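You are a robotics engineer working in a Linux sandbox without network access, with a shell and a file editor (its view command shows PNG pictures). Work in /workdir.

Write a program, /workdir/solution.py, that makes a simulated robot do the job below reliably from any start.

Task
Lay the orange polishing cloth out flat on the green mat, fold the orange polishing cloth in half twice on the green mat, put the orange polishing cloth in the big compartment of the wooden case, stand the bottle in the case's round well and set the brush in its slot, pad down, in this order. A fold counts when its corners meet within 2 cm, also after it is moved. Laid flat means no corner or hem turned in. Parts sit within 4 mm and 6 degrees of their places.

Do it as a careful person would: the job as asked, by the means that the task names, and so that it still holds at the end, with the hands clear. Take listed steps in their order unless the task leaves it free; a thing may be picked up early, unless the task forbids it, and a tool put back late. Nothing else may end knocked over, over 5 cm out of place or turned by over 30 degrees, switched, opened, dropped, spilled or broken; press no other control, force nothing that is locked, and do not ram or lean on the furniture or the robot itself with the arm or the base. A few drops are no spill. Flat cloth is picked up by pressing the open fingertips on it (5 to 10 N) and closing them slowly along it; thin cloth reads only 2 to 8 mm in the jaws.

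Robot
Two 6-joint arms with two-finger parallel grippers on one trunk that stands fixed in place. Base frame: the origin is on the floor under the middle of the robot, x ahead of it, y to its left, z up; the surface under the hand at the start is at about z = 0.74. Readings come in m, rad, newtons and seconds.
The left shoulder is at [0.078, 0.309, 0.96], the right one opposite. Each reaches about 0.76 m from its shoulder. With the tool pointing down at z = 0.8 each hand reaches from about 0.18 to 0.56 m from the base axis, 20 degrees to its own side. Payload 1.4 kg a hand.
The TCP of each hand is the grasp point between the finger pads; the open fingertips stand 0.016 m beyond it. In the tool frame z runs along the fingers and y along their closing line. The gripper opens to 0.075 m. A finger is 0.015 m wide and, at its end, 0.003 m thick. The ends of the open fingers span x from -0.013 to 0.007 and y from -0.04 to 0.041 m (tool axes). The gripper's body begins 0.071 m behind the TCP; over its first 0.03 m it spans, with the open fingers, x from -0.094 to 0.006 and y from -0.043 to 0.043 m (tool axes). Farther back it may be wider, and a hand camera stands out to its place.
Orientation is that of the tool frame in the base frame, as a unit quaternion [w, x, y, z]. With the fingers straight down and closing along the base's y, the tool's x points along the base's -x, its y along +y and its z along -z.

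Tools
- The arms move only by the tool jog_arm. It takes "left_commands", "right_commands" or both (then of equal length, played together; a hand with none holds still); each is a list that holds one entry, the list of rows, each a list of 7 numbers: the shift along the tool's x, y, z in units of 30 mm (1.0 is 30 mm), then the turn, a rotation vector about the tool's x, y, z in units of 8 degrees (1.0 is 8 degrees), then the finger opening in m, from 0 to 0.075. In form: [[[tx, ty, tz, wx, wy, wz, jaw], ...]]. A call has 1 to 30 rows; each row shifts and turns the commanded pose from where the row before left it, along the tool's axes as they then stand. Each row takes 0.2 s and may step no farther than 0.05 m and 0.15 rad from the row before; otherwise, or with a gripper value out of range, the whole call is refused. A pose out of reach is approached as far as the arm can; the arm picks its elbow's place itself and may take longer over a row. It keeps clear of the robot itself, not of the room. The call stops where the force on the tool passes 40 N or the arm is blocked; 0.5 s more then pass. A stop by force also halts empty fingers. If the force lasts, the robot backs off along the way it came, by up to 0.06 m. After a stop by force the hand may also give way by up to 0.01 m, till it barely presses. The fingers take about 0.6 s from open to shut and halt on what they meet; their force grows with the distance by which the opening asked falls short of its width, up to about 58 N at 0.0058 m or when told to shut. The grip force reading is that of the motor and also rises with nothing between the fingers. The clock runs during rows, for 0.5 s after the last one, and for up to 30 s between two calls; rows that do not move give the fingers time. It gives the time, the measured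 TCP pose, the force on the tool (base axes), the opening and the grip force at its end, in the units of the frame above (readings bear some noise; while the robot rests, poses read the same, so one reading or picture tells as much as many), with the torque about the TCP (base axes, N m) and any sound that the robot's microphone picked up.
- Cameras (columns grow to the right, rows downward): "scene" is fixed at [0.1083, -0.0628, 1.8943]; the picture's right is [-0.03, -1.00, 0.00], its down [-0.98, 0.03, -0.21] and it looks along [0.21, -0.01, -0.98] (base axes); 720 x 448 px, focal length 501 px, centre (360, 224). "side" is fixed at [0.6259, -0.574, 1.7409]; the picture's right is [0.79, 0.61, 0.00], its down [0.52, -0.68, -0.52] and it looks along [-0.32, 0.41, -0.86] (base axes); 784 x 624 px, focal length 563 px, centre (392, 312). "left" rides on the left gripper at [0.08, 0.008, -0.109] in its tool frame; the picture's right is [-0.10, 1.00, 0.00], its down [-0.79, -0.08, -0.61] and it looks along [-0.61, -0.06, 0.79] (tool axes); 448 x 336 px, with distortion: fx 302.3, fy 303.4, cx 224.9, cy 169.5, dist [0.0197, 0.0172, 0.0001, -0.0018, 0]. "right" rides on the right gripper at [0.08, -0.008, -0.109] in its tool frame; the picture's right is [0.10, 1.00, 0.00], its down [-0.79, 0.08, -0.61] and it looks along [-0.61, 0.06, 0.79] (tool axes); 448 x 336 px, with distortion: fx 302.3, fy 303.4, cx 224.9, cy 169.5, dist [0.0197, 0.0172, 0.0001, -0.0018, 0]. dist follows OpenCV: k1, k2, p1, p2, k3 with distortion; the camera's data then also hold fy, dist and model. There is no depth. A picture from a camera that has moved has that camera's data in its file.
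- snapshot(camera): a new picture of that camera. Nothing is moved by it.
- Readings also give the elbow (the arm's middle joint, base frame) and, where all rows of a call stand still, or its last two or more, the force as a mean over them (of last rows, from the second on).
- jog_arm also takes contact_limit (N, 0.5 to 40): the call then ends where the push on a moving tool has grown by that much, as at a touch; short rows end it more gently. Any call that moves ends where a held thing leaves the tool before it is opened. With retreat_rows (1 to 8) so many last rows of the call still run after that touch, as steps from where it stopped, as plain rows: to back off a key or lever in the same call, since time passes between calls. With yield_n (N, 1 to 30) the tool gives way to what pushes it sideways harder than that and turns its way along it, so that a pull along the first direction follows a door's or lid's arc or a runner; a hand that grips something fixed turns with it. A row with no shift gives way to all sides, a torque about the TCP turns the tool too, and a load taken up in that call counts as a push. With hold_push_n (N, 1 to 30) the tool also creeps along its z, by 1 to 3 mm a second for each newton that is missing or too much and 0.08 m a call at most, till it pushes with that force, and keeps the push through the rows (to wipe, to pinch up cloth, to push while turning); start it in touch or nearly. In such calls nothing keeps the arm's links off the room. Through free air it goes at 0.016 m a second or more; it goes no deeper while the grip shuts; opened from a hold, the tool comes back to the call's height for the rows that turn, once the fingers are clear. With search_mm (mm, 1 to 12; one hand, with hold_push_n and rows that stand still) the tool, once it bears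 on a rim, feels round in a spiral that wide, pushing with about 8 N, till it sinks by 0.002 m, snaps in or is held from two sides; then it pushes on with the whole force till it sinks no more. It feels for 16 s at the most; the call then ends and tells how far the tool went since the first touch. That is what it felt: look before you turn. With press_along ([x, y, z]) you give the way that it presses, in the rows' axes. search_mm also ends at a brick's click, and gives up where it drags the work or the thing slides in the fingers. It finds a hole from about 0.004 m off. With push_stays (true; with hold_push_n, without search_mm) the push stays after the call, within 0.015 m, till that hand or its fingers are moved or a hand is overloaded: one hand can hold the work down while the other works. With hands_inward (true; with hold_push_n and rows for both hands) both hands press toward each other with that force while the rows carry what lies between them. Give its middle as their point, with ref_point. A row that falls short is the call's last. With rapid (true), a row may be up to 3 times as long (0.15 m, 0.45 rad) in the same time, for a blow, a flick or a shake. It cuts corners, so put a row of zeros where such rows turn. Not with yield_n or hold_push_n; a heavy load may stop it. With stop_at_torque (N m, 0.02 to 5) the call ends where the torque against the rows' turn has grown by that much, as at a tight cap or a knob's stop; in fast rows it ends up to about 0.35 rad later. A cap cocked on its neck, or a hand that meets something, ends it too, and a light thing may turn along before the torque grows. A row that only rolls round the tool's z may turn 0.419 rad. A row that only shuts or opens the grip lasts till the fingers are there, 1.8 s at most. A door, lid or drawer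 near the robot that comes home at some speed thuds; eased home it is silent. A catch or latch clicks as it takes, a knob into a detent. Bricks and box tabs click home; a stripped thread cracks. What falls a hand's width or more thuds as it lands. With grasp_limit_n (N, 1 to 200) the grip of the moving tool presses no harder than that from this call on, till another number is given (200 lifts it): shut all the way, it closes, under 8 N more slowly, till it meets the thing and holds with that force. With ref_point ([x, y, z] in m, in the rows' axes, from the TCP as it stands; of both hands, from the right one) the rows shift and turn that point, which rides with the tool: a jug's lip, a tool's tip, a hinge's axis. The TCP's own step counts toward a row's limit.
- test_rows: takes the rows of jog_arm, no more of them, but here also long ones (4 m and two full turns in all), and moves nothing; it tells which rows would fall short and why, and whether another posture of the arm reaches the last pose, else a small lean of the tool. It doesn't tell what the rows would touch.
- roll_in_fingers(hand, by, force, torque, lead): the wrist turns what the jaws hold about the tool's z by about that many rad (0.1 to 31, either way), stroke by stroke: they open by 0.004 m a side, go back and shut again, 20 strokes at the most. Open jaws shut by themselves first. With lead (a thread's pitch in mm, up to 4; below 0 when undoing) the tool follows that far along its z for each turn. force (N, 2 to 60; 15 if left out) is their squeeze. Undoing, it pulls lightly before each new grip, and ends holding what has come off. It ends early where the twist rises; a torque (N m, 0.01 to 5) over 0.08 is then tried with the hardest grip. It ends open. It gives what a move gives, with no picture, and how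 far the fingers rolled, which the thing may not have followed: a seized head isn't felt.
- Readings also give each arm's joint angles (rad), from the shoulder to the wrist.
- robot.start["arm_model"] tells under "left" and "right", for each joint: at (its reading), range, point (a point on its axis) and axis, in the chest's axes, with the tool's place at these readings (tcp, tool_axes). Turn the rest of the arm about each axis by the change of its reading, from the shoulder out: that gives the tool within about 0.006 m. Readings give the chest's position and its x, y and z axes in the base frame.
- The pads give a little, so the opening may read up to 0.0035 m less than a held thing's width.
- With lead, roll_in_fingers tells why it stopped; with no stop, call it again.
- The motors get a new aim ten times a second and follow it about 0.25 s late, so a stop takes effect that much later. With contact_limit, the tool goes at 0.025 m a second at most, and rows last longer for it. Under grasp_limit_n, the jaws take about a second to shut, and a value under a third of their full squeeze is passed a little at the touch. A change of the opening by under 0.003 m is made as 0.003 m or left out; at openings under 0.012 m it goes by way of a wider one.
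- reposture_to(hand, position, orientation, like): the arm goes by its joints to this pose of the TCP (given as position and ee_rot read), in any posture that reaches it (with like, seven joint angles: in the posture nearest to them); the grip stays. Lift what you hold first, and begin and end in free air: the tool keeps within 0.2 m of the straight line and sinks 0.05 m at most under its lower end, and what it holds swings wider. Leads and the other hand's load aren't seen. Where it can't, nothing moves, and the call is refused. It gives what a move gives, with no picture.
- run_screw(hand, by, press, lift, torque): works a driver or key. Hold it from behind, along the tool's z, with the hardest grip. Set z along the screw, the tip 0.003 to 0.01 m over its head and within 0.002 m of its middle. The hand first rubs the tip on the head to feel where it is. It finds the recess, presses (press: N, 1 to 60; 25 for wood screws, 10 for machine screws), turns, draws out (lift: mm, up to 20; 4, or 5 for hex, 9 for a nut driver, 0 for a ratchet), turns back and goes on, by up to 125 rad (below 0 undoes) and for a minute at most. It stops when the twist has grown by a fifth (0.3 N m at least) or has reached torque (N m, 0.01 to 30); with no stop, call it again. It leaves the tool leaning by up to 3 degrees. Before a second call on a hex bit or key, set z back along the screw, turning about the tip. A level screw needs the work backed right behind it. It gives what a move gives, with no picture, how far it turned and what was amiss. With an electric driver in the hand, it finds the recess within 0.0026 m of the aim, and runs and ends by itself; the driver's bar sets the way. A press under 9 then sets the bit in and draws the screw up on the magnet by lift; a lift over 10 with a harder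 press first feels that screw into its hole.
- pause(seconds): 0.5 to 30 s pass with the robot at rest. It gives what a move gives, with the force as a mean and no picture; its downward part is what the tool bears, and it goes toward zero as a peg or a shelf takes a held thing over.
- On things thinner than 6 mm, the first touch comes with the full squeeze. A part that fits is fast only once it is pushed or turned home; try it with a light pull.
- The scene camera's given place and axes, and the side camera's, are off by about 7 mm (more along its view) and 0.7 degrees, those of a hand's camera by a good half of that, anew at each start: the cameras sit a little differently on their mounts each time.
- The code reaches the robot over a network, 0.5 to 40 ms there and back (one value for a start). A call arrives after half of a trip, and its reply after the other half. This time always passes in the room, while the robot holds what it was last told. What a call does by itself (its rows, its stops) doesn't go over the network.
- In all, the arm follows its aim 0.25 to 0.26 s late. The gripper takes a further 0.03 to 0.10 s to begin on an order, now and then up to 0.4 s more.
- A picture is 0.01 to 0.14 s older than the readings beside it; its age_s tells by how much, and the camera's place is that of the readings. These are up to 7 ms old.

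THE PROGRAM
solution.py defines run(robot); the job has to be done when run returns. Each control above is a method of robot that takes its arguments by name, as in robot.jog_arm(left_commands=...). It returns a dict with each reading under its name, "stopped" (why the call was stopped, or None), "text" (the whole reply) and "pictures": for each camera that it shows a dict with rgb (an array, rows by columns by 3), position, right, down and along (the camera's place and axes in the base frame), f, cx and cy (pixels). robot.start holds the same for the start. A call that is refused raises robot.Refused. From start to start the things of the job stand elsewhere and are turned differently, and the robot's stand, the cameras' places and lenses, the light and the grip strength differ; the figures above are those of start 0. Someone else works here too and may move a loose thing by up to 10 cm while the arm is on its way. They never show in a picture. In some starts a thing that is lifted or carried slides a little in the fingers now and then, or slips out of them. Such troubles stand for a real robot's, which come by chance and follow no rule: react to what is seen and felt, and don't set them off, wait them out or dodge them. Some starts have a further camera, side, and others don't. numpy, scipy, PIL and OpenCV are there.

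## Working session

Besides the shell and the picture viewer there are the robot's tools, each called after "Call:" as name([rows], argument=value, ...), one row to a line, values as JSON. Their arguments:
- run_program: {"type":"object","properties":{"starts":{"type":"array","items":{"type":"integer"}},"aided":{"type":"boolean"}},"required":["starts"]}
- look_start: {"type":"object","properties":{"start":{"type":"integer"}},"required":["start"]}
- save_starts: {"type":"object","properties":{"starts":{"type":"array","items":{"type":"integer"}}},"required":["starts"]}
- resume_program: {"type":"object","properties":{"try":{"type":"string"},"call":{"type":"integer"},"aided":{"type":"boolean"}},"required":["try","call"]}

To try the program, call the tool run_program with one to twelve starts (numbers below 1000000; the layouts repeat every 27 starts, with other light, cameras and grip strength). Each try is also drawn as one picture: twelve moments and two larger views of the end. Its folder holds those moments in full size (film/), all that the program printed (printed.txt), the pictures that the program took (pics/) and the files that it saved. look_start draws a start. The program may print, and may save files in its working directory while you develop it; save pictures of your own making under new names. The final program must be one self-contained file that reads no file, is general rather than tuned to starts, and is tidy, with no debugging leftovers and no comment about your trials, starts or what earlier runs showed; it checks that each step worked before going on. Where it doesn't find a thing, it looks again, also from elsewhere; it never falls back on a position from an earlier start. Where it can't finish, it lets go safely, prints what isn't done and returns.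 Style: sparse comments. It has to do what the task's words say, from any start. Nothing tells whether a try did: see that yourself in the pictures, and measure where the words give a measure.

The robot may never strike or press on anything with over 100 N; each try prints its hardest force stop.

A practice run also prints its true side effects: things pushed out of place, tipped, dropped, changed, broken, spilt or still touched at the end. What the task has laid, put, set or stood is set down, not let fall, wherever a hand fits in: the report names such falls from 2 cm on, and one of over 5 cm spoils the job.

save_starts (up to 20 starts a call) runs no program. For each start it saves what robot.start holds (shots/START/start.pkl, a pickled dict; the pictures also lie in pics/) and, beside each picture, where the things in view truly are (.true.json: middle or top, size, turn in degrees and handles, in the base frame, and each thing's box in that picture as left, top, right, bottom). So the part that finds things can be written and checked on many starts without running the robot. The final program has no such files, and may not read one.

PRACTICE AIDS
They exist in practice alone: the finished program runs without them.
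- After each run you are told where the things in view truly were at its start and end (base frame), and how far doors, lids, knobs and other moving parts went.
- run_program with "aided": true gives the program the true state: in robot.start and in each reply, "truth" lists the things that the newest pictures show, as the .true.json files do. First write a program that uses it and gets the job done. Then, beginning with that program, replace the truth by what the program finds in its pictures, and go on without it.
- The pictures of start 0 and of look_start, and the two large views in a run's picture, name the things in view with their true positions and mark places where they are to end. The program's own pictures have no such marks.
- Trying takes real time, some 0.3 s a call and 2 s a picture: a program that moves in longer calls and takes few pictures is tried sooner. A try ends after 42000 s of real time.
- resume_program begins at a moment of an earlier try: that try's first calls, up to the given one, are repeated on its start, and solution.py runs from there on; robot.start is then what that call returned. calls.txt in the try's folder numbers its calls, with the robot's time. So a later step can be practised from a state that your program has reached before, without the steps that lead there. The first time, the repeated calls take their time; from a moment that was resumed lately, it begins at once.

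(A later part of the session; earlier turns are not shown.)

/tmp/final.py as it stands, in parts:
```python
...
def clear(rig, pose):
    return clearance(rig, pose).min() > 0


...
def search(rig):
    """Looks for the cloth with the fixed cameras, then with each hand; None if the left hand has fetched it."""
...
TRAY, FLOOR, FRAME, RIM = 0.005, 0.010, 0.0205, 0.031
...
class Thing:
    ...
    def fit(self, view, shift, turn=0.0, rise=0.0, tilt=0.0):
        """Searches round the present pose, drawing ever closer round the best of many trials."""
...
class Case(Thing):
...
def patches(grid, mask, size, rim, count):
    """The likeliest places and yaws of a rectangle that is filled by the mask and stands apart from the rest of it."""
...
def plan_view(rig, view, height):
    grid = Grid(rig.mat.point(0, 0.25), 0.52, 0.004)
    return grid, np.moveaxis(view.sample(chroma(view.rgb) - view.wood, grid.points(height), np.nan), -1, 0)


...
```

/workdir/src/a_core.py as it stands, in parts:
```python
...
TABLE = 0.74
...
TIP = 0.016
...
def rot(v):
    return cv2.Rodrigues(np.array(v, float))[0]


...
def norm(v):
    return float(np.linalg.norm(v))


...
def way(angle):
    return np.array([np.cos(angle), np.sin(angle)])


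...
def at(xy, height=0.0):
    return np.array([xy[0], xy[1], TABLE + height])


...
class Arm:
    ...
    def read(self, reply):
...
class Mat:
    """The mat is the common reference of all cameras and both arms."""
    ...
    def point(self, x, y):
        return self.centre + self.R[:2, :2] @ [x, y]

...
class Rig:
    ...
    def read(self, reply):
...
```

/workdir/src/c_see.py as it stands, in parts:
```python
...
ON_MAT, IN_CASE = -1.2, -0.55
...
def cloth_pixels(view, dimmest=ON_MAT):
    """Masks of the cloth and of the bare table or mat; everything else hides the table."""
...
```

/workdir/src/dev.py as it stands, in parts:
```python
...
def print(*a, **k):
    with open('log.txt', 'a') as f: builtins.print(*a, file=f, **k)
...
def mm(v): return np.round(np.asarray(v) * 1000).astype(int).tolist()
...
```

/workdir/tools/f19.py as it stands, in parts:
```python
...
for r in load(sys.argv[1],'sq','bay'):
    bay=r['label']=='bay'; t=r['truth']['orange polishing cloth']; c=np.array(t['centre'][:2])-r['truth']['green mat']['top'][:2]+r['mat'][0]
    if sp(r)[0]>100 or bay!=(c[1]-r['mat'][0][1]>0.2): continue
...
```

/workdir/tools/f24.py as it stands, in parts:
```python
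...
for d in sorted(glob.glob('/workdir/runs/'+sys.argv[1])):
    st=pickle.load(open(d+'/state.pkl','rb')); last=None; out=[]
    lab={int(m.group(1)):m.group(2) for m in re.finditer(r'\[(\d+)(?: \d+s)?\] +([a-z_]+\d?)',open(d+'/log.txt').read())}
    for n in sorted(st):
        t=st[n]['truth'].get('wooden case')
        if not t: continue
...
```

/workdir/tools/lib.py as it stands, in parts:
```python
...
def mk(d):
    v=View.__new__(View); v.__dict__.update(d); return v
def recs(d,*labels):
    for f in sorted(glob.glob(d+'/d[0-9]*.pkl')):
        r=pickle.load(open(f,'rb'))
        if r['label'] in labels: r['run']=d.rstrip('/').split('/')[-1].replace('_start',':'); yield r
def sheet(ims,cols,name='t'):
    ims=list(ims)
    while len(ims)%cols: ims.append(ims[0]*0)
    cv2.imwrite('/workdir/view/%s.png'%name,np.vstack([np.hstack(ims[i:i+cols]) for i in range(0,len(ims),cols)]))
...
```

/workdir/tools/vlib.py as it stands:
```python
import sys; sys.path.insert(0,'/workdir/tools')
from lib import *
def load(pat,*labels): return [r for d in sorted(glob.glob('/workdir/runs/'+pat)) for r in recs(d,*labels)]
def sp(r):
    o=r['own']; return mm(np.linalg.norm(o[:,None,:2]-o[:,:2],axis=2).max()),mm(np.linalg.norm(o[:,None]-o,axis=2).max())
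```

```bash
cd /workdir; cat src/f_things.py; tail -22 runs/268_start221/calls.txt | cut -c1-100
```

```text
# ---------------------------------------------------------------- seeing the case, the bottle and the brush

TRAY, FLOOR, FRAME, RIM = 0.005, 0.010, 0.0205, 0.031
WELL, SLOT, BAY = np.array([0.0555, -0.0855]), np.array([-0.0275, -0.0855]), np.array([0.0, 0.03])
TRAY_CENTRE, TRAY_HALF = np.array([0.0, 0.042]), np.array([0.0975, 0.1675])


def circle(radius, z, centre=(0, 0), count=24):
    a = np.linspace(0, 2 * np.pi, count + 1)
    return np.c_[centre[0] + radius * np.cos(a), centre[1] + radius * np.sin(a), np.full(len(a), z)]


def frame(half, z, centre=(0, 0)):
    signs = np.array([(1, 1), (-1, 1), (-1, -1), (1, -1), (1, 1)])
    return np.c_[signs * half + centre, np.full(5, z)]


def segments(line):
    return np.stack([line[:-1], line[1:]], 1)


def turned_to(edges, eye, side):
    """The edges of a level ring whose inner (1) or outer (-1) side faces the eye."""
    return edges[side * cross(edges[:, 1] - edges[:, 0], eye - edges[:, 0]) > 0]


def silhouette(points, eye):
    hull = ConvexHull(points)
    front = hull.equations @ np.r_[eye, 1] > 0
    face, corner = np.nonzero(front[:, None] & ~front[hull.neighbors])
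    return points[np.stack([hull.simplices[face, corner - 1], hull.simplices[face, corner - 2]], 1)]


class Thing:
    """A rigid thing of known shape, whose pose is found by laying its edges on those in pictures."""
    spacing = 0.003

    def __init__(self, p, R=np.eye(3)):
        self.p, self.R = np.array(p, float), R
        self.score = self.faintest = self.cover = self.sunk = 0.0

    def point(self, xy):
        return (self.p + self.R[:, :2] @ xy)[:2]

    def local(self, xy):
        return (np.asarray(xy)[:2] - self.p[:2]) @ self.R[:2, :2]

    def contrast(self, step):
        return np.linalg.norm(step, axis=2)

    def probes(self, view, pixels):
        eye = (view.pos - self.p) @ self.R
        ends = self.edges(eye)
        run = np.r_[0, np.cumsum(np.linalg.norm(ends[:, 1] - ends[:, 0], axis=1))]
        marks = np.arange(self.spacing / 2, run[-1], self.spacing)
        i = np.searchsorted(run, marks) - 1
        along = unit(ends[i, 1] - ends[i, 0])
        P = ends[i, 0] + along * (marks - run[i])[:, None]
        across = unit(np.cross(along, P - eye)) * np.linalg.norm(P - eye, axis=1, keepdims=True) * pixels / view.K[0, 0]
        weight = np.linalg.norm(np.cross(along, unit(P - eye)), axis=1) * (P[:, 2] >= self.sunk)
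        return np.vstack([P + across, P - across]), weight / weight.sum()

    def fit(self, view, shift, turn=0.0, rise=0.0, tilt=0.0):
        """Searches round the present pose, drawing ever closer round the best of many trials."""
        random = np.random.default_rng(0)
        doubt, moved = np.array([shift, shift, rise, tilt, tilt, turn]), np.zeros(6)
        spread = np.diag(doubt)
        for pixels in (2.0,) * 4 + (1.4,) * 3 + (1.0,) * 4:
            trials = np.vstack([np.zeros(6), random.normal(size=(400, 6)) @ spread])
            p, R = self.p + trials[:, :3], Rotation.from_rotvec(trials[:, 3:]).as_matrix() @ self.R
            probes, weight = self.probes(view, pixels)
            seen = view.sample(view.tones(pixels), p[:, None] + probes @ R.transpose(0, 2, 1), np.nan)
            step = self.contrast(seen[:, :len(weight)] - seen[:, len(weight):])
            step = step / (step + 0.25)
            self.cover = np.isfinite(step[0]) @ weight
            cost = 0.004 * (self.cover + 0.01) * (((moved + trials) / (doubt + 1e-9)) ** 2).sum(1)
            best = np.argsort(cost - np.nan_to_num(step, nan=0.3) @ weight)[:16]
            self.p, self.R, moved = p[best[0]], R[best[0]], moved + trials[best[0]]
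            spread = np.linalg.qr(np.vstack([(trials[best] - trials[best[0]]) / 5, 0.3 * spread]))[1]
        shown = np.isfinite(step[best[0]]) & (weight > 0)
        self.score = self.faintest = 0.0
        if weight[shown].sum() > 0.05:
            self.score = np.average(step[best[0], shown], weights=weight[shown])
            self.faintest = np.percentile(np.nan_to_num(step[best[0], weight > 0], nan=0.3), 15)
        return self

    def refound(self, view, shift):
        turn = (0.01 + 5 * shift) * isinstance(self, Brush)
        return self.fit(view, shift, turn).shows(view) or self.fit(view, 0.003, turn, 0.004, 0.04).shows(view)

    def colour(self, view, points):
        """The median colour, as against the table's, at these points."""
        return np.median(view.sample(chroma(view.rgb) - view.wood, (self.p + points @ self.R.T)[None])[0], 0)


class Case(Thing):
    spacing = 0.004

    def contrast(self, step):
        return np.maximum(step @ [-0.6, -0.3, -0.7], 0)

    def edges(self, eye):
        bay, floor = (segments(frame((0.083, 0.083), z, BAY)) for z in (RIM, FLOOR))
        top, foot = (segments(frame((0.091, 0.121), z)) for z in (RIM, TRAY))
        small = frame((0.083, 0.0275), RIM, (0, WELL[1])), frame((0.049, 0.016), FRAME, SLOT), circle(0.0177, RIM, WELL)
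        return np.vstack([bay, turned_to(floor, eye, 1), turned_to(top, eye, 1), turned_to(foot, eye, -1),
                          *map(segments, small)])


class Bottle(Thing):
    name, handle, gap, mouth = "bottle", 0.058, OPEN, RIM
    toe, lean, play = np.array([-0.017, 0, 0]), np.array([0, -0.2, 0]), np.array([0.0032, 0, 0])
    body = np.vstack([circle(r, z) for r, z in ((0.0145, 0), (0.01675, 0.002), (0.01675, 0.0667), (0.0095, 0.0775))])
    cap = np.vstack([circle(0.01025, 0.0775), circle(0.01025, 0.0985)])
    bulk = np.vstack([body, cap])

    def edges(self, eye):
        rings = np.vstack([segments(circle(0.017, z)) for z in (0.0156, 0.0512, 0.059)])
        in_sight = (rings[:, 0, :2] * (eye - rings[:, 0])[:, :2]).sum(1) > 0
        return np.vstack([silhouette(self.body, eye), silhouette(self.cap, eye), rings[in_sight]])

    def shows(self, view):
        band = circle(0.017, 0.055)
        band = band[(band[:, :2] * unit((view.pos - self.p) @ self.R)[:2]).sum(1).argsort()[-7:]]
        print('      band', self.colour(view, band), '%.2f %.2f' % (self.score, self.faintest))  # DEV
        return self.score > 0.47 and self.colour(view, band)[1] < -0.7


class Brush(Thing):
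    name, handle, gap, mouth = "brush", 0.029, 0.05, FRAME
    toe, lean, play = np.array([-0.048, -0.015, 0]), np.array([0.2, -0.2, 0]), np.array([0.006, 0.0035, 0])
    bulk = np.vstack([frame(half, z) for half, z in (
        ((0.048, 0.015), 0), ((0.0465, 0.015), 0.026), ((0.0465, 0.0124), 0.029), ((0.044, 0.01), 0.0302))])

    def edges(self, eye):
        return np.vstack([silhouette(self.bulk, eye), turned_to(segments(frame((0.0475, 0.0143), 0.006)), eye, -1)])

    def shows(self, view):
        red, yellow, light = self.colour(view, np.linspace((-0.04, 0, 0.03), (0.04, 0, 0.03), 9))
        print('      back %.2f %.2f %.2f  %.2f %.2f' % (red, yellow, light, self.score, self.faintest))  # DEV
        return self.score > 0.5 and self.faintest > 0.25 and abs(red - 0.3 * yellow) < 0.12 and yellow > -0.2


def patches(grid, mask, size, rim, count):
    """The likeliest places and yaws of a rectangle that is filled by the mask and stands apart from the rest of it."""
    kernel = Grid((0, 0), int((norm(size) / 2 + rim) / grid.step + 1) * grid.step, grid.step)
    yaws, scores = np.arange(-np.pi / 2, np.pi / 2, np.pi / 36), []
    for yaw in yaws:
        over = (np.abs(kernel.xy @ rot([0, 0, yaw])[:2, :2]) - np.array(size) / 2).max(-1)
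        inner, outer = over < 0, (over > 0) & (over < rim)
        scores.append(cv2.filter2D(mask.astype(np.float32), -1, inner / inner.sum() - outer / outer.sum()))
    best = np.max(scores, 0)
    peaks = np.argwhere((best == ndi.maximum_filter(best, 9)) & (best > 0))
    peaks = sorted(map(tuple, peaks), key=lambda c: -best[c])[:count]
    return [(grid.xy[c], yaws[np.argmax([s[c] for s in scores])], best[c]) for c in peaks]


def plan_view(rig, view, height):
    grid = Grid(rig.mat.point(0, 0.25), 0.52, 0.004)
    return grid, np.moveaxis(view.sample(chroma(view.rgb) - view.wood, grid.points(height), np.nan), -1, 0)


def support(rig, xy):
    """The height at which a thing stands at this place."""
    local = rig.case.local(xy)
    if norm(local - WELL) < 0.006 or (np.abs(local - SLOT) < 0.006).all() or (np.abs(local - BAY) < 0.075).all():
        return FLOOR
    return TRAY if (np.abs(local - TRAY_CENTRE) < TRAY_HALF).all() else 0.0


def find_case(rig, views):
    found = []
    for view in views:
        grid, (red, yellow, light) = plan_view(rig, view, FRAME)
        felt = (light < -0.55) & (red > -0.4) | (red > 0.15)
        found += [Case(at(xy), rot([0, 0, yaw + flip])).fit(view, 0.005, 0.03) for flip in (0, np.pi)
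                  for xy, yaw, fill in patches(grid, felt, (0.182, 0.242), 0.016, 2) if fill > 0.35]
    return max((c for c in found if c.cover > 0.7 and c.score > 0.36), key=lambda c: c.score, default=None)


def find_brush(rig, view):
    grid, (red, yellow, light) = plan_view(rig, view, 0.03)
    even = ndi.morphological_gradient(np.nan_to_num(light), 2) < 0.15
    wood = (np.abs(red - 0.3 * yellow) < 0.1) & (yellow > -0.15) & (light > -0.6)
    return [Brush(at(xy, support(rig, xy)), rot([0, 0, yaw])).fit(view, 0.004, 0.06)
            for xy, yaw, fill in patches(grid, wood * (0.6 + 0.4 * even), (0.094, 0.028), 0.012, 6) if fill > 0.1]


def find_bottle(rig, view):
    grid, (red, yellow, light) = plan_view(rig, view, 0.062)
    blue = np.nan_to_num(np.clip(np.minimum(-red, -yellow) / 0.15 - 1.5, 0, 1.5) * (light > -0.8))
    return [Bottle(at(xy, support(rig, xy))).fit(view, 0.007)
            for xy, _, fill in patches(grid, blue, (0.025, 0.025), 0.012, 4) if fill > 0.15]
581 913.2 s jog_arm
582 914.9 s jog_arm
583 916.8 s jog_arm
584 916.8 s snapshot
585 918.8 s jog_arm
586 921.3 s jog_arm
587 921.3 s snapshot
588 923.9 s jog_arm
589 925.8 s jog_arm
590 925.8 s snapshot
591 927.8 s jog_arm
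592 929.9 s jog_arm
593 929.9 s snapshot
594 932.0 s jog_arm
595 934.4 s jog_arm
596 934.4 s snapshot
597 936.5 s jog_arm
598 937.8 s jog_arm
599 937.8 s snapshot
600 939.2 s jog_arm
601 940.1 s jog_arm
602 941.0 s jog_arm
```

```bash
cd /workdir/tools; cat lib.py | head -30; ls ../runs/268_start202/pics | tail -22 | tr '\n' ' '; cat > f26.py <<'E'
from vlib import *
ims=[]
def add(im,t):
    im=cv2.resize(im[...,::-1],(373,280)).copy(); cv2.putText(im,t,(3,12),0,0.45,(255,255,255),1); ims.append(im)
R=load('268_start208','close'); add(R[-1]['views'][0]['rgb'],'208')
R=load('268_start221','bay'); add(R[0]['views'][0]['rgb'],'221 first'); add(R[-1]['views'][0]['rgb'],'221 last'); print(len(R))
R=load('268_start209','near','close'); add(R[-3]['views'][0]['rgb'],'209');add(R[-1]['views'][0]['rgb'],'209')
for s in (224,221):
    R=load('268_start%d'%s,'f'); L=open('/workdir/runs/268_start%d/log.txt'%s).read()
    for r in R:
        m=re.search(r'\[%d\] (wedged 0 w\d+)'%r['n'],L)
        if m: add(r['views'][0]['rgb'],'%d %s'%(s,m.group(1)))
f=sorted(glob.glob('/workdir/runs/268_start202/pics/*left.png'))
add(cv2.imread(f[-5])[...,::-1],'202')
sheet(ims,4)
E
python3 f26.py
```

```text
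import pickle,glob
_s=''.join(open('/workdir/src/%s.py'%p).read() for p in 'a_core b_hands c_see d_spread e_fold f_things g_stow'.split())
exec(_s)
def mk(d):
    v=View.__new__(View); v.__dict__.update(d); return v
def recs(d,*labels):
    for f in sorted(glob.glob(d+'/d[0-9]*.pkl')):
        r=pickle.load(open(f,'rb'))
        if r['label'] in labels: r['run']=d.rstrip('/').split('/')[-1].replace('_start',':'); yield r
def sheet(ims,cols,name='t'):
    ims=list(ims)
    while len(ims)%cols: ims.append(ims[0]*0)
    cv2.imwrite('/workdir/view/%s.png'%name,np.vstack([np.hstack(ims[i:i+cols]) for i in range(0,len(ims),cols)]))
def mm(v): return np.round(np.asarray(v)*1000).astype(int).tolist()
299_left.json 299_left.png 301_scene.json 301_scene.png 302_side.json 302_side.png 303_left.json 303_left.png 305_left.json 305_left.png 307_left.json 307_left.png 309_left.json 309_left.png 311_left.json 311_left.png 314_scene.json 314_scene.png 315_side.json 315_side.png 316_left.json 316_left.png 8
```

View /workdir/view/t.png

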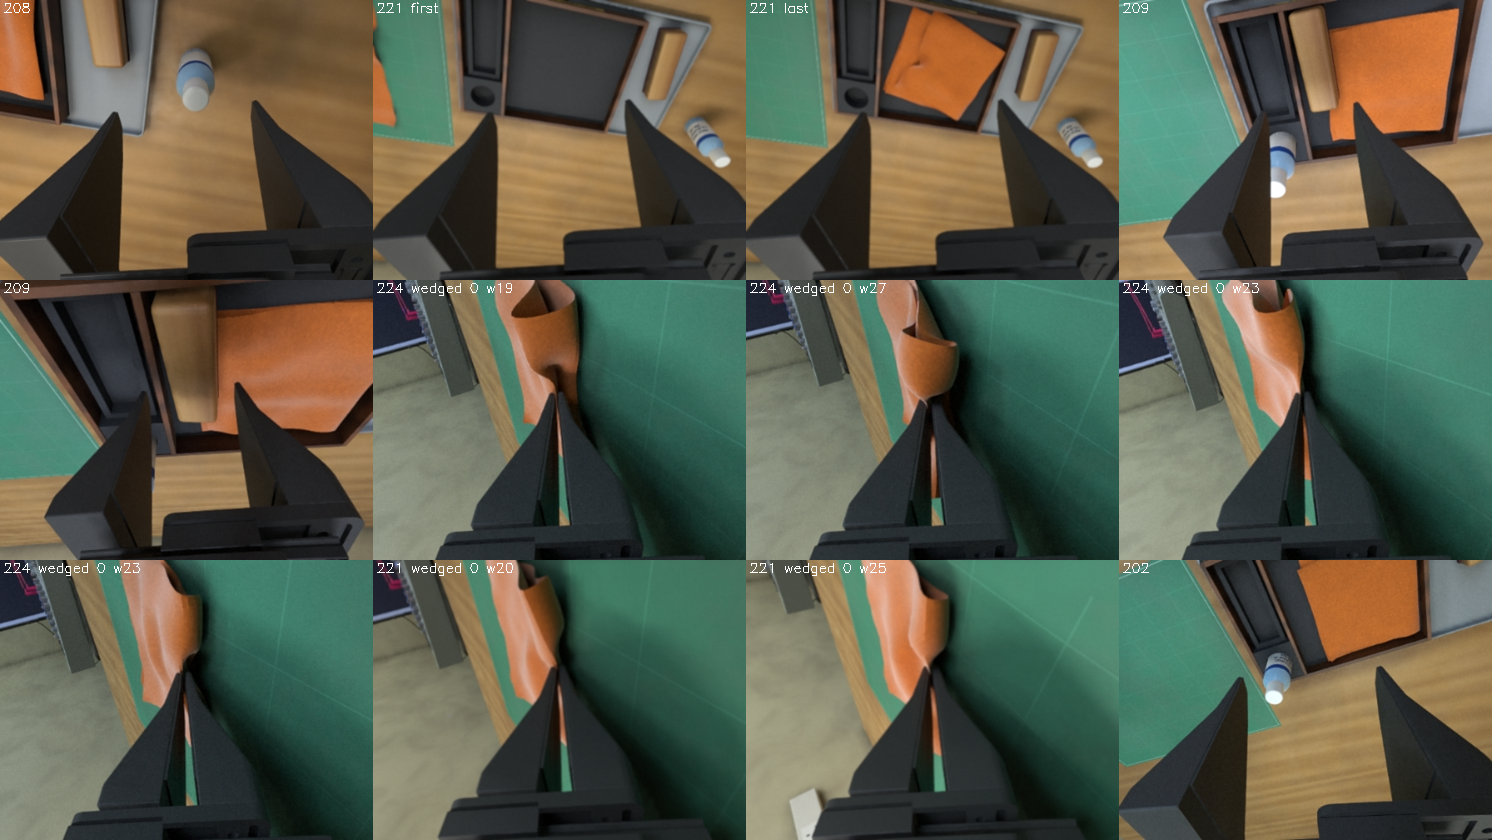

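```bash
cd /workdir/tools; cat > f27.py <<'E'
from vlib import *
import json
for d in sorted(glob.glob('/workdir/runs/267_*')):
    W=re.findall(r'wedged 0 w(\d+)',open(d+'/log.txt').read()); out=[]
    for r,w in zip(recs(d,'scoop'),W):
        p,R=r['views'][0]['tool']; t=p+R@np.array([-0.003,0.023,TIP]); o=way(r['yaw']+np.pi/2)
        out.append('%s:%.1f,%d'%(w,1000*(t[2]-TABLE),1000*(t[:2]-r['crease'])@o))
    print(d[-3:],*out[:6])
# bands
import collections
T=[];F=[]
for f in glob.glob('/workdir/runs/*/log.txt'):
    if int(f.split('/')[3].split('_')[0])<130: continue
    L=open(f).read().split('\n')
    for a,b in zip(L,L[1:]):
        m=re.search(r'close +bottle err \[(.*?)\]',a); n=re.search(r'band \[(.*?)\] (\S+) (\S+)',b)
        if m and n: (T if np.linalg.norm(np.array(m.group(1).split(),float))<8 else F).append([*map(float,n.group(1).split()),float(n.group(2)),float(n.group(3))])
print(len(T),np.percentile(T,[0,2,10,50,90,98,100],axis=0).round(2)); print(len(F)); print(np.array(sorted(F,key=lambda f:-f[3])[:8]))
E
python3 f27.py; cd ..; grep -l "gripped" runs/*/log.txt | wc -l; for f in $(grep -l SLIPPED runs/*/log.txt); do echo $f $(grep -A1 SLIPPED $f | grep -o "coarse *[a-z]* .*" | sed 's/err.*tilt [0-9.]*//; s/yaw [^ ]*//; s/coarse//; s/in case//') $(tail -1 $f | cut -c1-50); done; sed -n '/    def jog/,/^$/p' src/a_core.py
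```

```text
184 0:0.2,-16 40:-0.0,-20 37:0.2,-17 35:-0.0,-18 28:0.3,-23 31:0.4,-23
185 0:0.2,-20 25:-0.4,-14 28:-0.6,-13 28:-0.4,-20 37:-0.3,-22 30:-0.2,-16
186 37:0.7,-18 37:0.5,-17 33:0.4,-23 37:0.5,-23 30:0.5,-23 33:0.6,-22
187 40:-0.3,-16 37:0.2,-21 87:-0.4,-18 34:-0.6,-23 37:-0.2,-22 40:-0.0,-18
188
189
191 17:0.4,-22 129:0.5,-22 17:-0.0,-14 27:-0.1,-15 31:0.2,-18 31:0.3,-15
192 38:-0.5,-21 38:-0.6,-19 32:-0.5,-16 35:-0.2,-18 32:-0.9,-15 32:-1.0,-17
195 34:-0.2,-21 28:-0.0,-16 25:-0.6,-16 28:-0.3,-21 36:-0.2,-17 37:-0.2,-23
196 38:-1.5,-17 38:-1.9,-17 26:-1.6,-22 26:-1.4,-18 32:-1.8,-18 26:-1.3,-22
199 30:-0.0,-10 33:-0.2,-10 26:-0.1,-12 0:-0.1,-8 30:-0.1,-11
200 37:-0.9,-18 31:-0.3,-18 34:-0.8,-16 34:-0.5,-16 28:-0.8,-17 31:-0.6,-17
126 [[-0.87 -1.11 -1.78  0.51  0.26]
 [-0.85 -1.1  -1.74  0.52  0.29]
 [-0.77 -1.08 -1.61  0.55  0.3 ]
 [-0.62 -0.98 -1.45  0.61  0.47]
 [-0.36 -0.68 -0.78  0.65  0.54]
 [-0.28 -0.55 -0.5   0.67  0.57]
 [-0.28 -0.54 -0.42  0.68  0.57]]
21
[[-0.273 -0.409 -0.72   0.33   0.11 ]
 [-0.289 -0.446 -0.525  0.33   0.11 ]
 [-0.283 -0.444 -0.324  0.32   0.11 ]
 [-0.105 -0.222 -0.441  0.3    0.06 ]
 [-0.094 -0.195 -0.418  0.3    0.06 ]
 [-0.151 -0.284  0.051  0.27   0.06 ]
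 [-0.144 -0.28   0.14   0.27   0.05 ]
 [-0.205 -0.389 -0.026  0.27   0.05 ]]
89
runs/031_start1/log.txt brush /0 [29, 177, 20] [283 388s] stowed
runs/241_start109/log.txt bottle /90 [249, 98, 17] EXC <run_path>.Failed: the bottle is not to be see
runs/268_start209/log.txt brush /9 [-33, -29, 27] Not put away: the brush (the brush would not go in
runs/268_start215/log.txt brush /1 [-29, 69, 27] brush /1 [-28, 70, 27] The cloth, the bottle and the brush are in the cas
    def jog(self, steps, **options):
        """Plays the first steps in one call; returns how many are behind it, and why it ended early if it did."""
        rows, done, after = {arm: [] for arm in steps[0]}, 0, []
        while done < len(steps) and len(after) < 30:
            parts = 1
            for arm, ((p, R), _) in steps[done].items():
                p0, R0 = arm.command
                length = max(norm(p - p0) / 0.048, norm(rotvec(R0.T @ R)) / 0.145)
                parts = max(parts, np.ceil(length / (3 if options.get("rapid") else 1)))
            for arm, (pose, arm.jaw) in steps[done].items():
                (p0, R0), (p, R) = arm.command, blend(arm.command, pose, 1 / parts)
                row = np.r_[R0.T @ (p - p0) / 0.03, np.degrees(rotvec(R0.T @ R)) / 8]
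                rows[arm].append([*np.where(np.abs(row) < 1e-6, 0, row).tolist(), float(arm.jaw)])
                arm.command = p, R
            done += parts == 1
            after.append((done, {arm: arm.command for arm in rows}))
        reply = self.robot.jog_arm(**{arm.side + "_commands": [rows[arm]] for arm in rows}, **options)
        halt = reply["stopped"] or "".join(re.findall(r".*out of reach.*", reply["text"]))
        if halt:
            row = re.search(r"row (\d+)", halt)
            done, poses = after[min(int(row.group(1)), len(after)) - 1 if row else -1]
            for arm in rows:
                arm.read(reply)
                arm.command = arm.reading if reply["stopped"] or arm.side + " hand" in halt else poses[arm]
                arm.astray = True
        self.read(reply)
        return done, halt
```

```bash
cd /workdir; sed -n '/    def look/,/^$/p; /    def read(self, reply):/,/^$/p; /    def aim/,/^$/p' src/a_core.py; sed -n '/^class View/,/def hide/p' src/a_core.py; cd tools; cat > f28.py <<'E'
from vlib import *
import json,types
def mkrig(d):
    st=pickle.load(open(d+'/state.pkl','rb')); s=st[max(st)]
    rig=types.SimpleNamespace(mat=Mat(*s['mat']),fixed=s['fixed'],wood=s['wood'],case=Case(*s['case'])); return rig,s
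d='/workdir/runs/268_start202'; rig,s=mkrig(d)
base=[r for r in recs(d,'survey')][-1]['views']
for k,cam in enumerate(('scene','side')):
    v=mk(base[k]); v.rgb=cv2.imread(sorted(glob.glob(d+'/pics/*_%s.png'%cam))[-1])[...,::-1].copy()
    for a,b in v.__dict__.items():
        if isinstance(b,dict): b.clear()
    grid,(red,yellow,light)=plan_view(rig,v,FRAME); felt=(light<-0.55)&(red>-0.4)|(red>0.15)
    print(cam,[(mm(xy-rig.case.p[:2]),round(y,2),round(float(f),2)) for xy,y,f in patches(grid,felt,(0.182,0.242),0.016,3)])
    c=Case(rig.case.p,rig.case.R).fit(v,0.005,0.03); print(c.score,c.cover,mm(c.p-rig.case.p))
E
python3 f28.py; grep -h "case   err" ../runs/26[68]_*/log.txt | grep -o " s0\.[0-9]*" | sort | uniq -c | tr '\n' ' ' | tr -s ' '
```

```text
    def read(self, reply):
        w, x, y, z = reply[self.side + "_ee_rot"]
        self.reading = (np.array(reply[self.side + "_position"], float),
                        Rotation.from_quat([x, y, z, w]).as_matrix())
        self.q = np.array(reply[self.side + "_joint angles"], float)[[0, 1, 3, 4, 5, 6]]
        self.width = reply[self.side + "_grip_width"]
        self.grip = reply[self.side + "_grasp_force"]
        self.force = np.array(reply.get(self.side + "_mean force", reply[self.side + "_wrist_force"]), float)

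    def aim(self):
        return self.true(self.command)

    def read(self, reply):
        self.time = reply["time"]
        for arm in self.arms:
            arm.read(reply)
        slipped = "left the tool" in (reply["stopped"] or "")
        for arm in self.arms:
            if arm.holding and arm.width < arm.holding or slipped and arm.holding == SOLID:
                arm.holding = 0.0
                raise Setback("the %s hand lost its hold" % arm.side)

    def look(self, camera):
        name = camera.side if isinstance(camera, Arm) else camera
        view = View(self.robot.snapshot(camera=name)["pictures"][name])
        view.wood = self.wood.get(name)
        if isinstance(camera, Arm):
            camera.place(view)
            view.hidden[262:, 70:] = 1
            for side, part in product((1, -1), FINGER):
                view.hide(view.tool[0] + ((part + [0, camera.width / 2, 0]) * [1, side, 1]) @ view.tool[1].T)
        elif self.fixed[name] is not None:
            view.pos, view.R = self.fixed[name]
        return view

class View:
    """A picture with the pose of its camera."""

    def __init__(self, pic):
        self.rgb = np.asarray(pic["rgb"])
        self.pos = np.array(pic["position"], float)
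        axes = np.array([pic["right"], pic["down"], pic["along"]], float).T
        self.R = Rotation.from_matrix(axes).as_matrix()
        self.K = np.array([[pic["f"], 0, pic["cx"] - 0.5],
                           [0, pic.get("fy", pic["f"]), pic["cy"] - 0.5], [0, 0, 1]], float)
        self.dist = np.array(pic.get("dist", np.zeros(5)), float)
        self.hidden = np.zeros(self.rgb.shape[:2], np.uint8)

    def hide(self, points):
scene [([6, 0], np.float64(-0.0), 0.79), ([-2, 32], np.float64(-1.57), 0.58), ([2, 32], np.float64(-1.57), 0.58)]
0.3525467870544185 0.9999999999999999 [12, 2, 0]
side [([6, 4], np.float64(-0.0), 0.79), ([-222, -592], np.float64(-0.0), 0.46), ([-254, 348], np.float64(-1.57), 0.35)]
0.34735605302716555 0.9999999999999999 [0, 2, 0]
 1 s0.33 1 s0.34 2 s0.35 1 s0.36 1 s0.38 2 s0.39 3 s0.40 3 s0.41 3 s0.42 1 s0.43 4 s0.44 3 s0.45 3 s0.46 2 s0.47 6 s0.48 6 s0.49 2 s0.50 2 s0.51 3 s0.52 2 s0.53 4 s0.54 2 s0.55 1 s0.56 1 s0.58 
```

```bash
cd /workdir; sed -n '/^def cloth_pixels/,/^$/p' src/c_see.py; grep -n "IN_CASE" src/c_see.py; sed -n '/    def hide/,/def rays/p; /    def sample/,/^$/p' src/a_core.py; cd tools; cat > f29.py <<'E'
from vlib import *
import json,types
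def mkrig(d):
    st=pickle.load(open(d+'/state.pkl','rb')); s=st[max(st)]
    rig=types.SimpleNamespace(mat=Mat(*s['mat']),fixed=s['fixed'],wood=s['wood'],case=Case(*s['case'])); return rig,s
for d in ['266_start%d'%k for k in (163,167,170,176,178)]+['268_start%d'%k for k in (193,202,204,206,207,208,209,215,221,228)]:
    d='/workdir/runs/'+d; rig,s=mkrig(d)
    T=np.array(s['truth']['wooden case']['centre'][:2])-s['truth']['green mat']['top'][:2]; T=rig.mat.point(*T)
    base=next(recs(d,'survey'))['views']; out=[]
    for b,cam in zip(base,('scene','side')):
      for hide in (0,1):
        v=mk(b); v.rgb=cv2.imread(sorted(glob.glob(d+'/pics/*_%s.png'%cam))[-1])[...,::-1].copy(); v.hidden=v.hidden.copy()
        grid,(red,yellow,light)=plan_view(rig,v,FRAME); felt=(light<-0.55)&(red>-0.4)|(red>0.15)
        if hide: v.hidden|=cloth_pixels(v,IN_CASE)[0].astype(np.uint8)
        C=[Case(at(xy),rot([0,0,y+flip])).fit(v,0.005,0.03) for xy,y,f in patches(grid,felt,(0.182,0.242),0.016,2) if f>0.35 for flip in (0,np.pi)]
        ok=[c for c in C if norm(c.p[:2]-T)<0.03 and c.R[0,0]>0.9]; bad=[c.score for c in C if c not in ok]
        out.append('%s %.2f/%.2f c%.2f'%(str(mm(ok[0].p[:2]-T)).replace(' ',''),ok[0].score,max(bad),ok[0].cover) if ok else 'none')
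    print(d[-3:],*out,sep=' | ')
E
python3 f29.py
```

```text
def cloth_pixels(view, dimmest=ON_MAT):
    """Masks of the cloth and of the bare table or mat; everything else hides the table."""
    red, yellow, light = np.moveaxis(chroma(view.rgb) - view.wood, -1, 0)
    cloth = (red > 0.09 + 0.3 * np.maximum(yellow, 0)) & (light > dimmest)
    mat = red < -0.42
    border = grow(cloth, 5) & grow(mat, 5)
    cloth |= border & (red > -0.1) & (yellow > -0.25) & ~grow(~cloth & ~border & (np.abs(red) < 0.1), 3)
    bare = (mat | border | (np.abs(red - 0.3 * yellow) < 0.1) & (yellow > -0.17) & (light > -1.1)) & ~cloth
    return cloth & (view.hidden == 0), bare & (view.hidden == 0)

7:ON_MAT, IN_CASE = -1.2, -0.55
    def hide(self, points):
        hull = cv2.convexHull(np.round(self.project(points)).astype(np.int32))
        cv2.fillConvexPoly(self.hidden, hull, 1)
        cv2.polylines(self.hidden, [hull], True, 1, 4)

    def tones(self, pixels):
        tones = chroma(self.rgb, 0.6 * pixels) * np.float32([2, 1.5, 1])
        return np.where(self.hidden[..., None], np.nan, tones)

    def rays(self, uv):
    def sample(self, image, points, fill=0.0):
        """Values of `image` where these 3-D points (a 2-D array of them) appear."""
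        uv = self.project(points).astype(np.float32)
        return cv2.remap(image.astype(np.float32), uv[..., 0], uv[..., 1], cv2.INTER_LINEAR,
                         borderValue=(fill,) * 4)

163 | [3,3] 0.35/0.30 c1.00 | [1,2] 0.42/0.41 c0.96 | [2,2] 0.37/0.27 c1.00 | [2,2] 0.38/0.33 c0.95
167 | [3,1] 0.40/0.29 c1.00 | [3,1] 0.42/0.39 c0.94 | [3,-11] 0.23/0.26 c1.00 | [7,-9] 0.23/0.25 c0.80
170 | [5,2] 0.39/0.29 c1.00 | [4,2] 0.41/0.38 c0.96 | [1,-1] 0.34/0.24 c1.00 | [2,-1] 0.36/0.31 c0.91
176 | [1,0] 0.41/0.29 c1.00 | [3,0] 0.38/0.38 c0.97 | [2,1] 0.39/0.31 c1.00 | [2,1] 0.40/0.36 c0.93
178 | [2,0] 0.43/0.33 c1.00 | [2,0] 0.43/0.44 c0.99 | [2,2] 0.40/0.32 c1.00 | [2,1] 0.41/0.40 c0.96
193 | [1,2] 0.46/0.32 c1.00 | [0,2] 0.46/0.41 c1.00 | [2,1] 0.40/0.29 c1.00 | [0,1] 0.40/0.37 c0.96
202 | [11,1] 0.36/0.25 c1.00 | [6,1] 0.36/0.31 c0.91 | [0,1] 0.35/0.26 c1.00 | [0,1] 0.38/0.34 c0.89
204 | [6,3] 0.35/0.28 c1.00 | [2,2] 0.41/0.38 c0.91 | [0,1] 0.37/0.27 c1.00 | [0,0] 0.41/0.35 c0.90
206 | [7,0] 0.35/0.26 c1.00 | [8,-1] 0.37/0.35 c0.95 | [2,-2] 0.30/0.29 c1.00 | [8,-3] 0.27/0.28 c0.76
207 | [4,1] 0.44/0.32 c1.00 | [4,1] 0.44/0.38 c1.00 | [3,2] 0.42/0.35 c1.00 | [2,1] 0.43/0.41 c0.99
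208 | [1,0] 0.49/0.34 c1.00 | [0,0] 0.49/0.45 c0.98 | [-1,1] 0.44/0.32 c1.00 | [0,1] 0.41/0.34 c0.98
209 | [2,3] 0.37/0.26 c1.00 | [-3,3] 0.39/0.39 c0.94 | [2,6] 0.31/0.24 c1.00 | [2,6] 0.36/0.33 c0.86
215 | [1,1] 0.46/0.33 c1.00 | [1,1] 0.46/0.41 c0.98 | none | none
221 | [0,0] 0.39/0.28 c1.00 | [0,0] 0.40/0.37 c0.92 | [0,-1] 0.34/0.31 c1.00 | [-1,1] 0.37/0.36 c0.77
228 | [2,1] 0.40/0.29 c1.00 | [3,1] 0.40/0.37 c0.97 | [2,-3] 0.30/0.27 c1.00 | [5,-9] 0.26/0.28 c0.79
```

```bash
cd /workdir/tools; cat > f30.py <<'E'
from vlib import *
rng=np.random.default_rng(1)
for d in sorted(glob.glob('/workdir/runs/26[68]_*')):
    R=[r for r in recs(d,'bay') if r['own'][:,1].mean()>r['mat'][0][1]+0.25]
    if not R: continue
    r=R[-1]; mat=Mat(*r['mat']); T=mat.point(*(np.array(r['truth']['wooden case']['centre'][:2])-r['truth']['green mat']['top'][:2])); out=[]
    for off in ((0,0),(0.011,0.002),(0.003,-0.011),(-0.008,0.008),(0.03,0)):
        v=mk(r['views'][0]); c=Case(at(T+off),r['case'][1]).fit(v,0.007,0.02)
        out.append('%s %.2f'%(str(mm(c.p[:2]-T)).replace(' ',''),c.score))
    print(d[-3:],*out,'c%.2f'%c.cover,sep=' | ')
E
python3 f30.py
```

```text
162 | [0,1] 0.45 | [0,1] 0.45 | [0,1] 0.45 | [0,1] 0.45 | [15,1] 0.32 | c0.88
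163 | [2,0] 0.39 | [2,0] 0.39 | [2,0] 0.39 | [2,0] 0.40 | [18,0] 0.29 | c0.91
164 | [0,0] 0.39 | [0,0] 0.39 | [0,0] 0.39 | [0,0] 0.39 | [19,0] 0.29 | c0.95
167 | [1,0] 0.39 | [1,1] 0.39 | [1,0] 0.39 | [1,1] 0.39 | [15,0] 0.29 | c0.94
168 | [0,1] 0.43 | [0,1] 0.44 | [0,1] 0.44 | [0,1] 0.44 | [15,0] 0.35 | c0.87
170 | [-2,1] 0.43 | [-2,1] 0.43 | [-2,1] 0.43 | [-2,1] 0.43 | [9,1] 0.32 | c0.85
171 | [3,0] 0.45 | [3,0] 0.45 | [3,-1] 0.45 | [3,0] 0.45 | [22,-1] 0.30 | c0.88
174 | [0,1] 0.43 | [1,1] 0.43 | [0,0] 0.43 | [0,1] 0.43 | [14,1] 0.34 | c0.90
176 | [1,0] 0.42 | [1,0] 0.42 | [2,0] 0.43 | [1,0] 0.42 | [18,0] 0.32 | c0.90
178 | [-1,0] 0.41 | [-1,0] 0.41 | [-1,0] 0.41 | [-1,0] 0.41 | [12,0] 0.30 | c0.84
193 | [3,1] 0.39 | [2,1] 0.39 | [3,1] 0.39 | [3,0] 0.40 | [17,1] 0.27 | c0.88
202 | [-1,-1] 0.39 | [-1,-1] 0.39 | [-1,-1] 0.39 | [-1,-1] 0.39 | [14,0] 0.31 | c0.87
204 | [0,0] 0.37 | [0,0] 0.37 | [0,0] 0.37 | [0,0] 0.37 | [15,0] 0.27 | c0.87
206 | [2,0] 0.39 | [2,1] 0.39 | [2,1] 0.39 | [2,1] 0.39 | [17,0] 0.31 | c0.91
207 | [1,2] 0.41 | [1,2] 0.41 | [1,2] 0.42 | [1,2] 0.41 | [16,2] 0.30 | c0.88
208 | [-2,0] 0.46 | [-2,0] 0.46 | [-2,0] 0.46 | [-2,0] 0.46 | [13,-1] 0.36 | c0.87
209 | [0,0] 0.44 | [0,0] 0.44 | [0,0] 0.44 | [0,0] 0.44 | [15,0] 0.34 | c0.89
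215 | [0,1] 0.39 | [0,1] 0.39 | [-1,0] 0.39 | [0,1] 0.39 | [16,0] 0.30 | c0.90
221 | [-1,1] 0.44 | [-1,1] 0.44 | [-1,1] 0.44 | [-1,1] 0.44 | [13,0] 0.34 | c0.92
224 | [-2,0] 0.40 | [-2,0] 0.40 | [-2,0] 0.40 | [-2,1] 0.40 | [10,1] 0.33 | c0.87
228 | [0,0] 0.40 | [0,0] 0.40 | [-1,0] 0.40 | [-1,0] 0.40 | [16,0] 0.32 | c0.88
```

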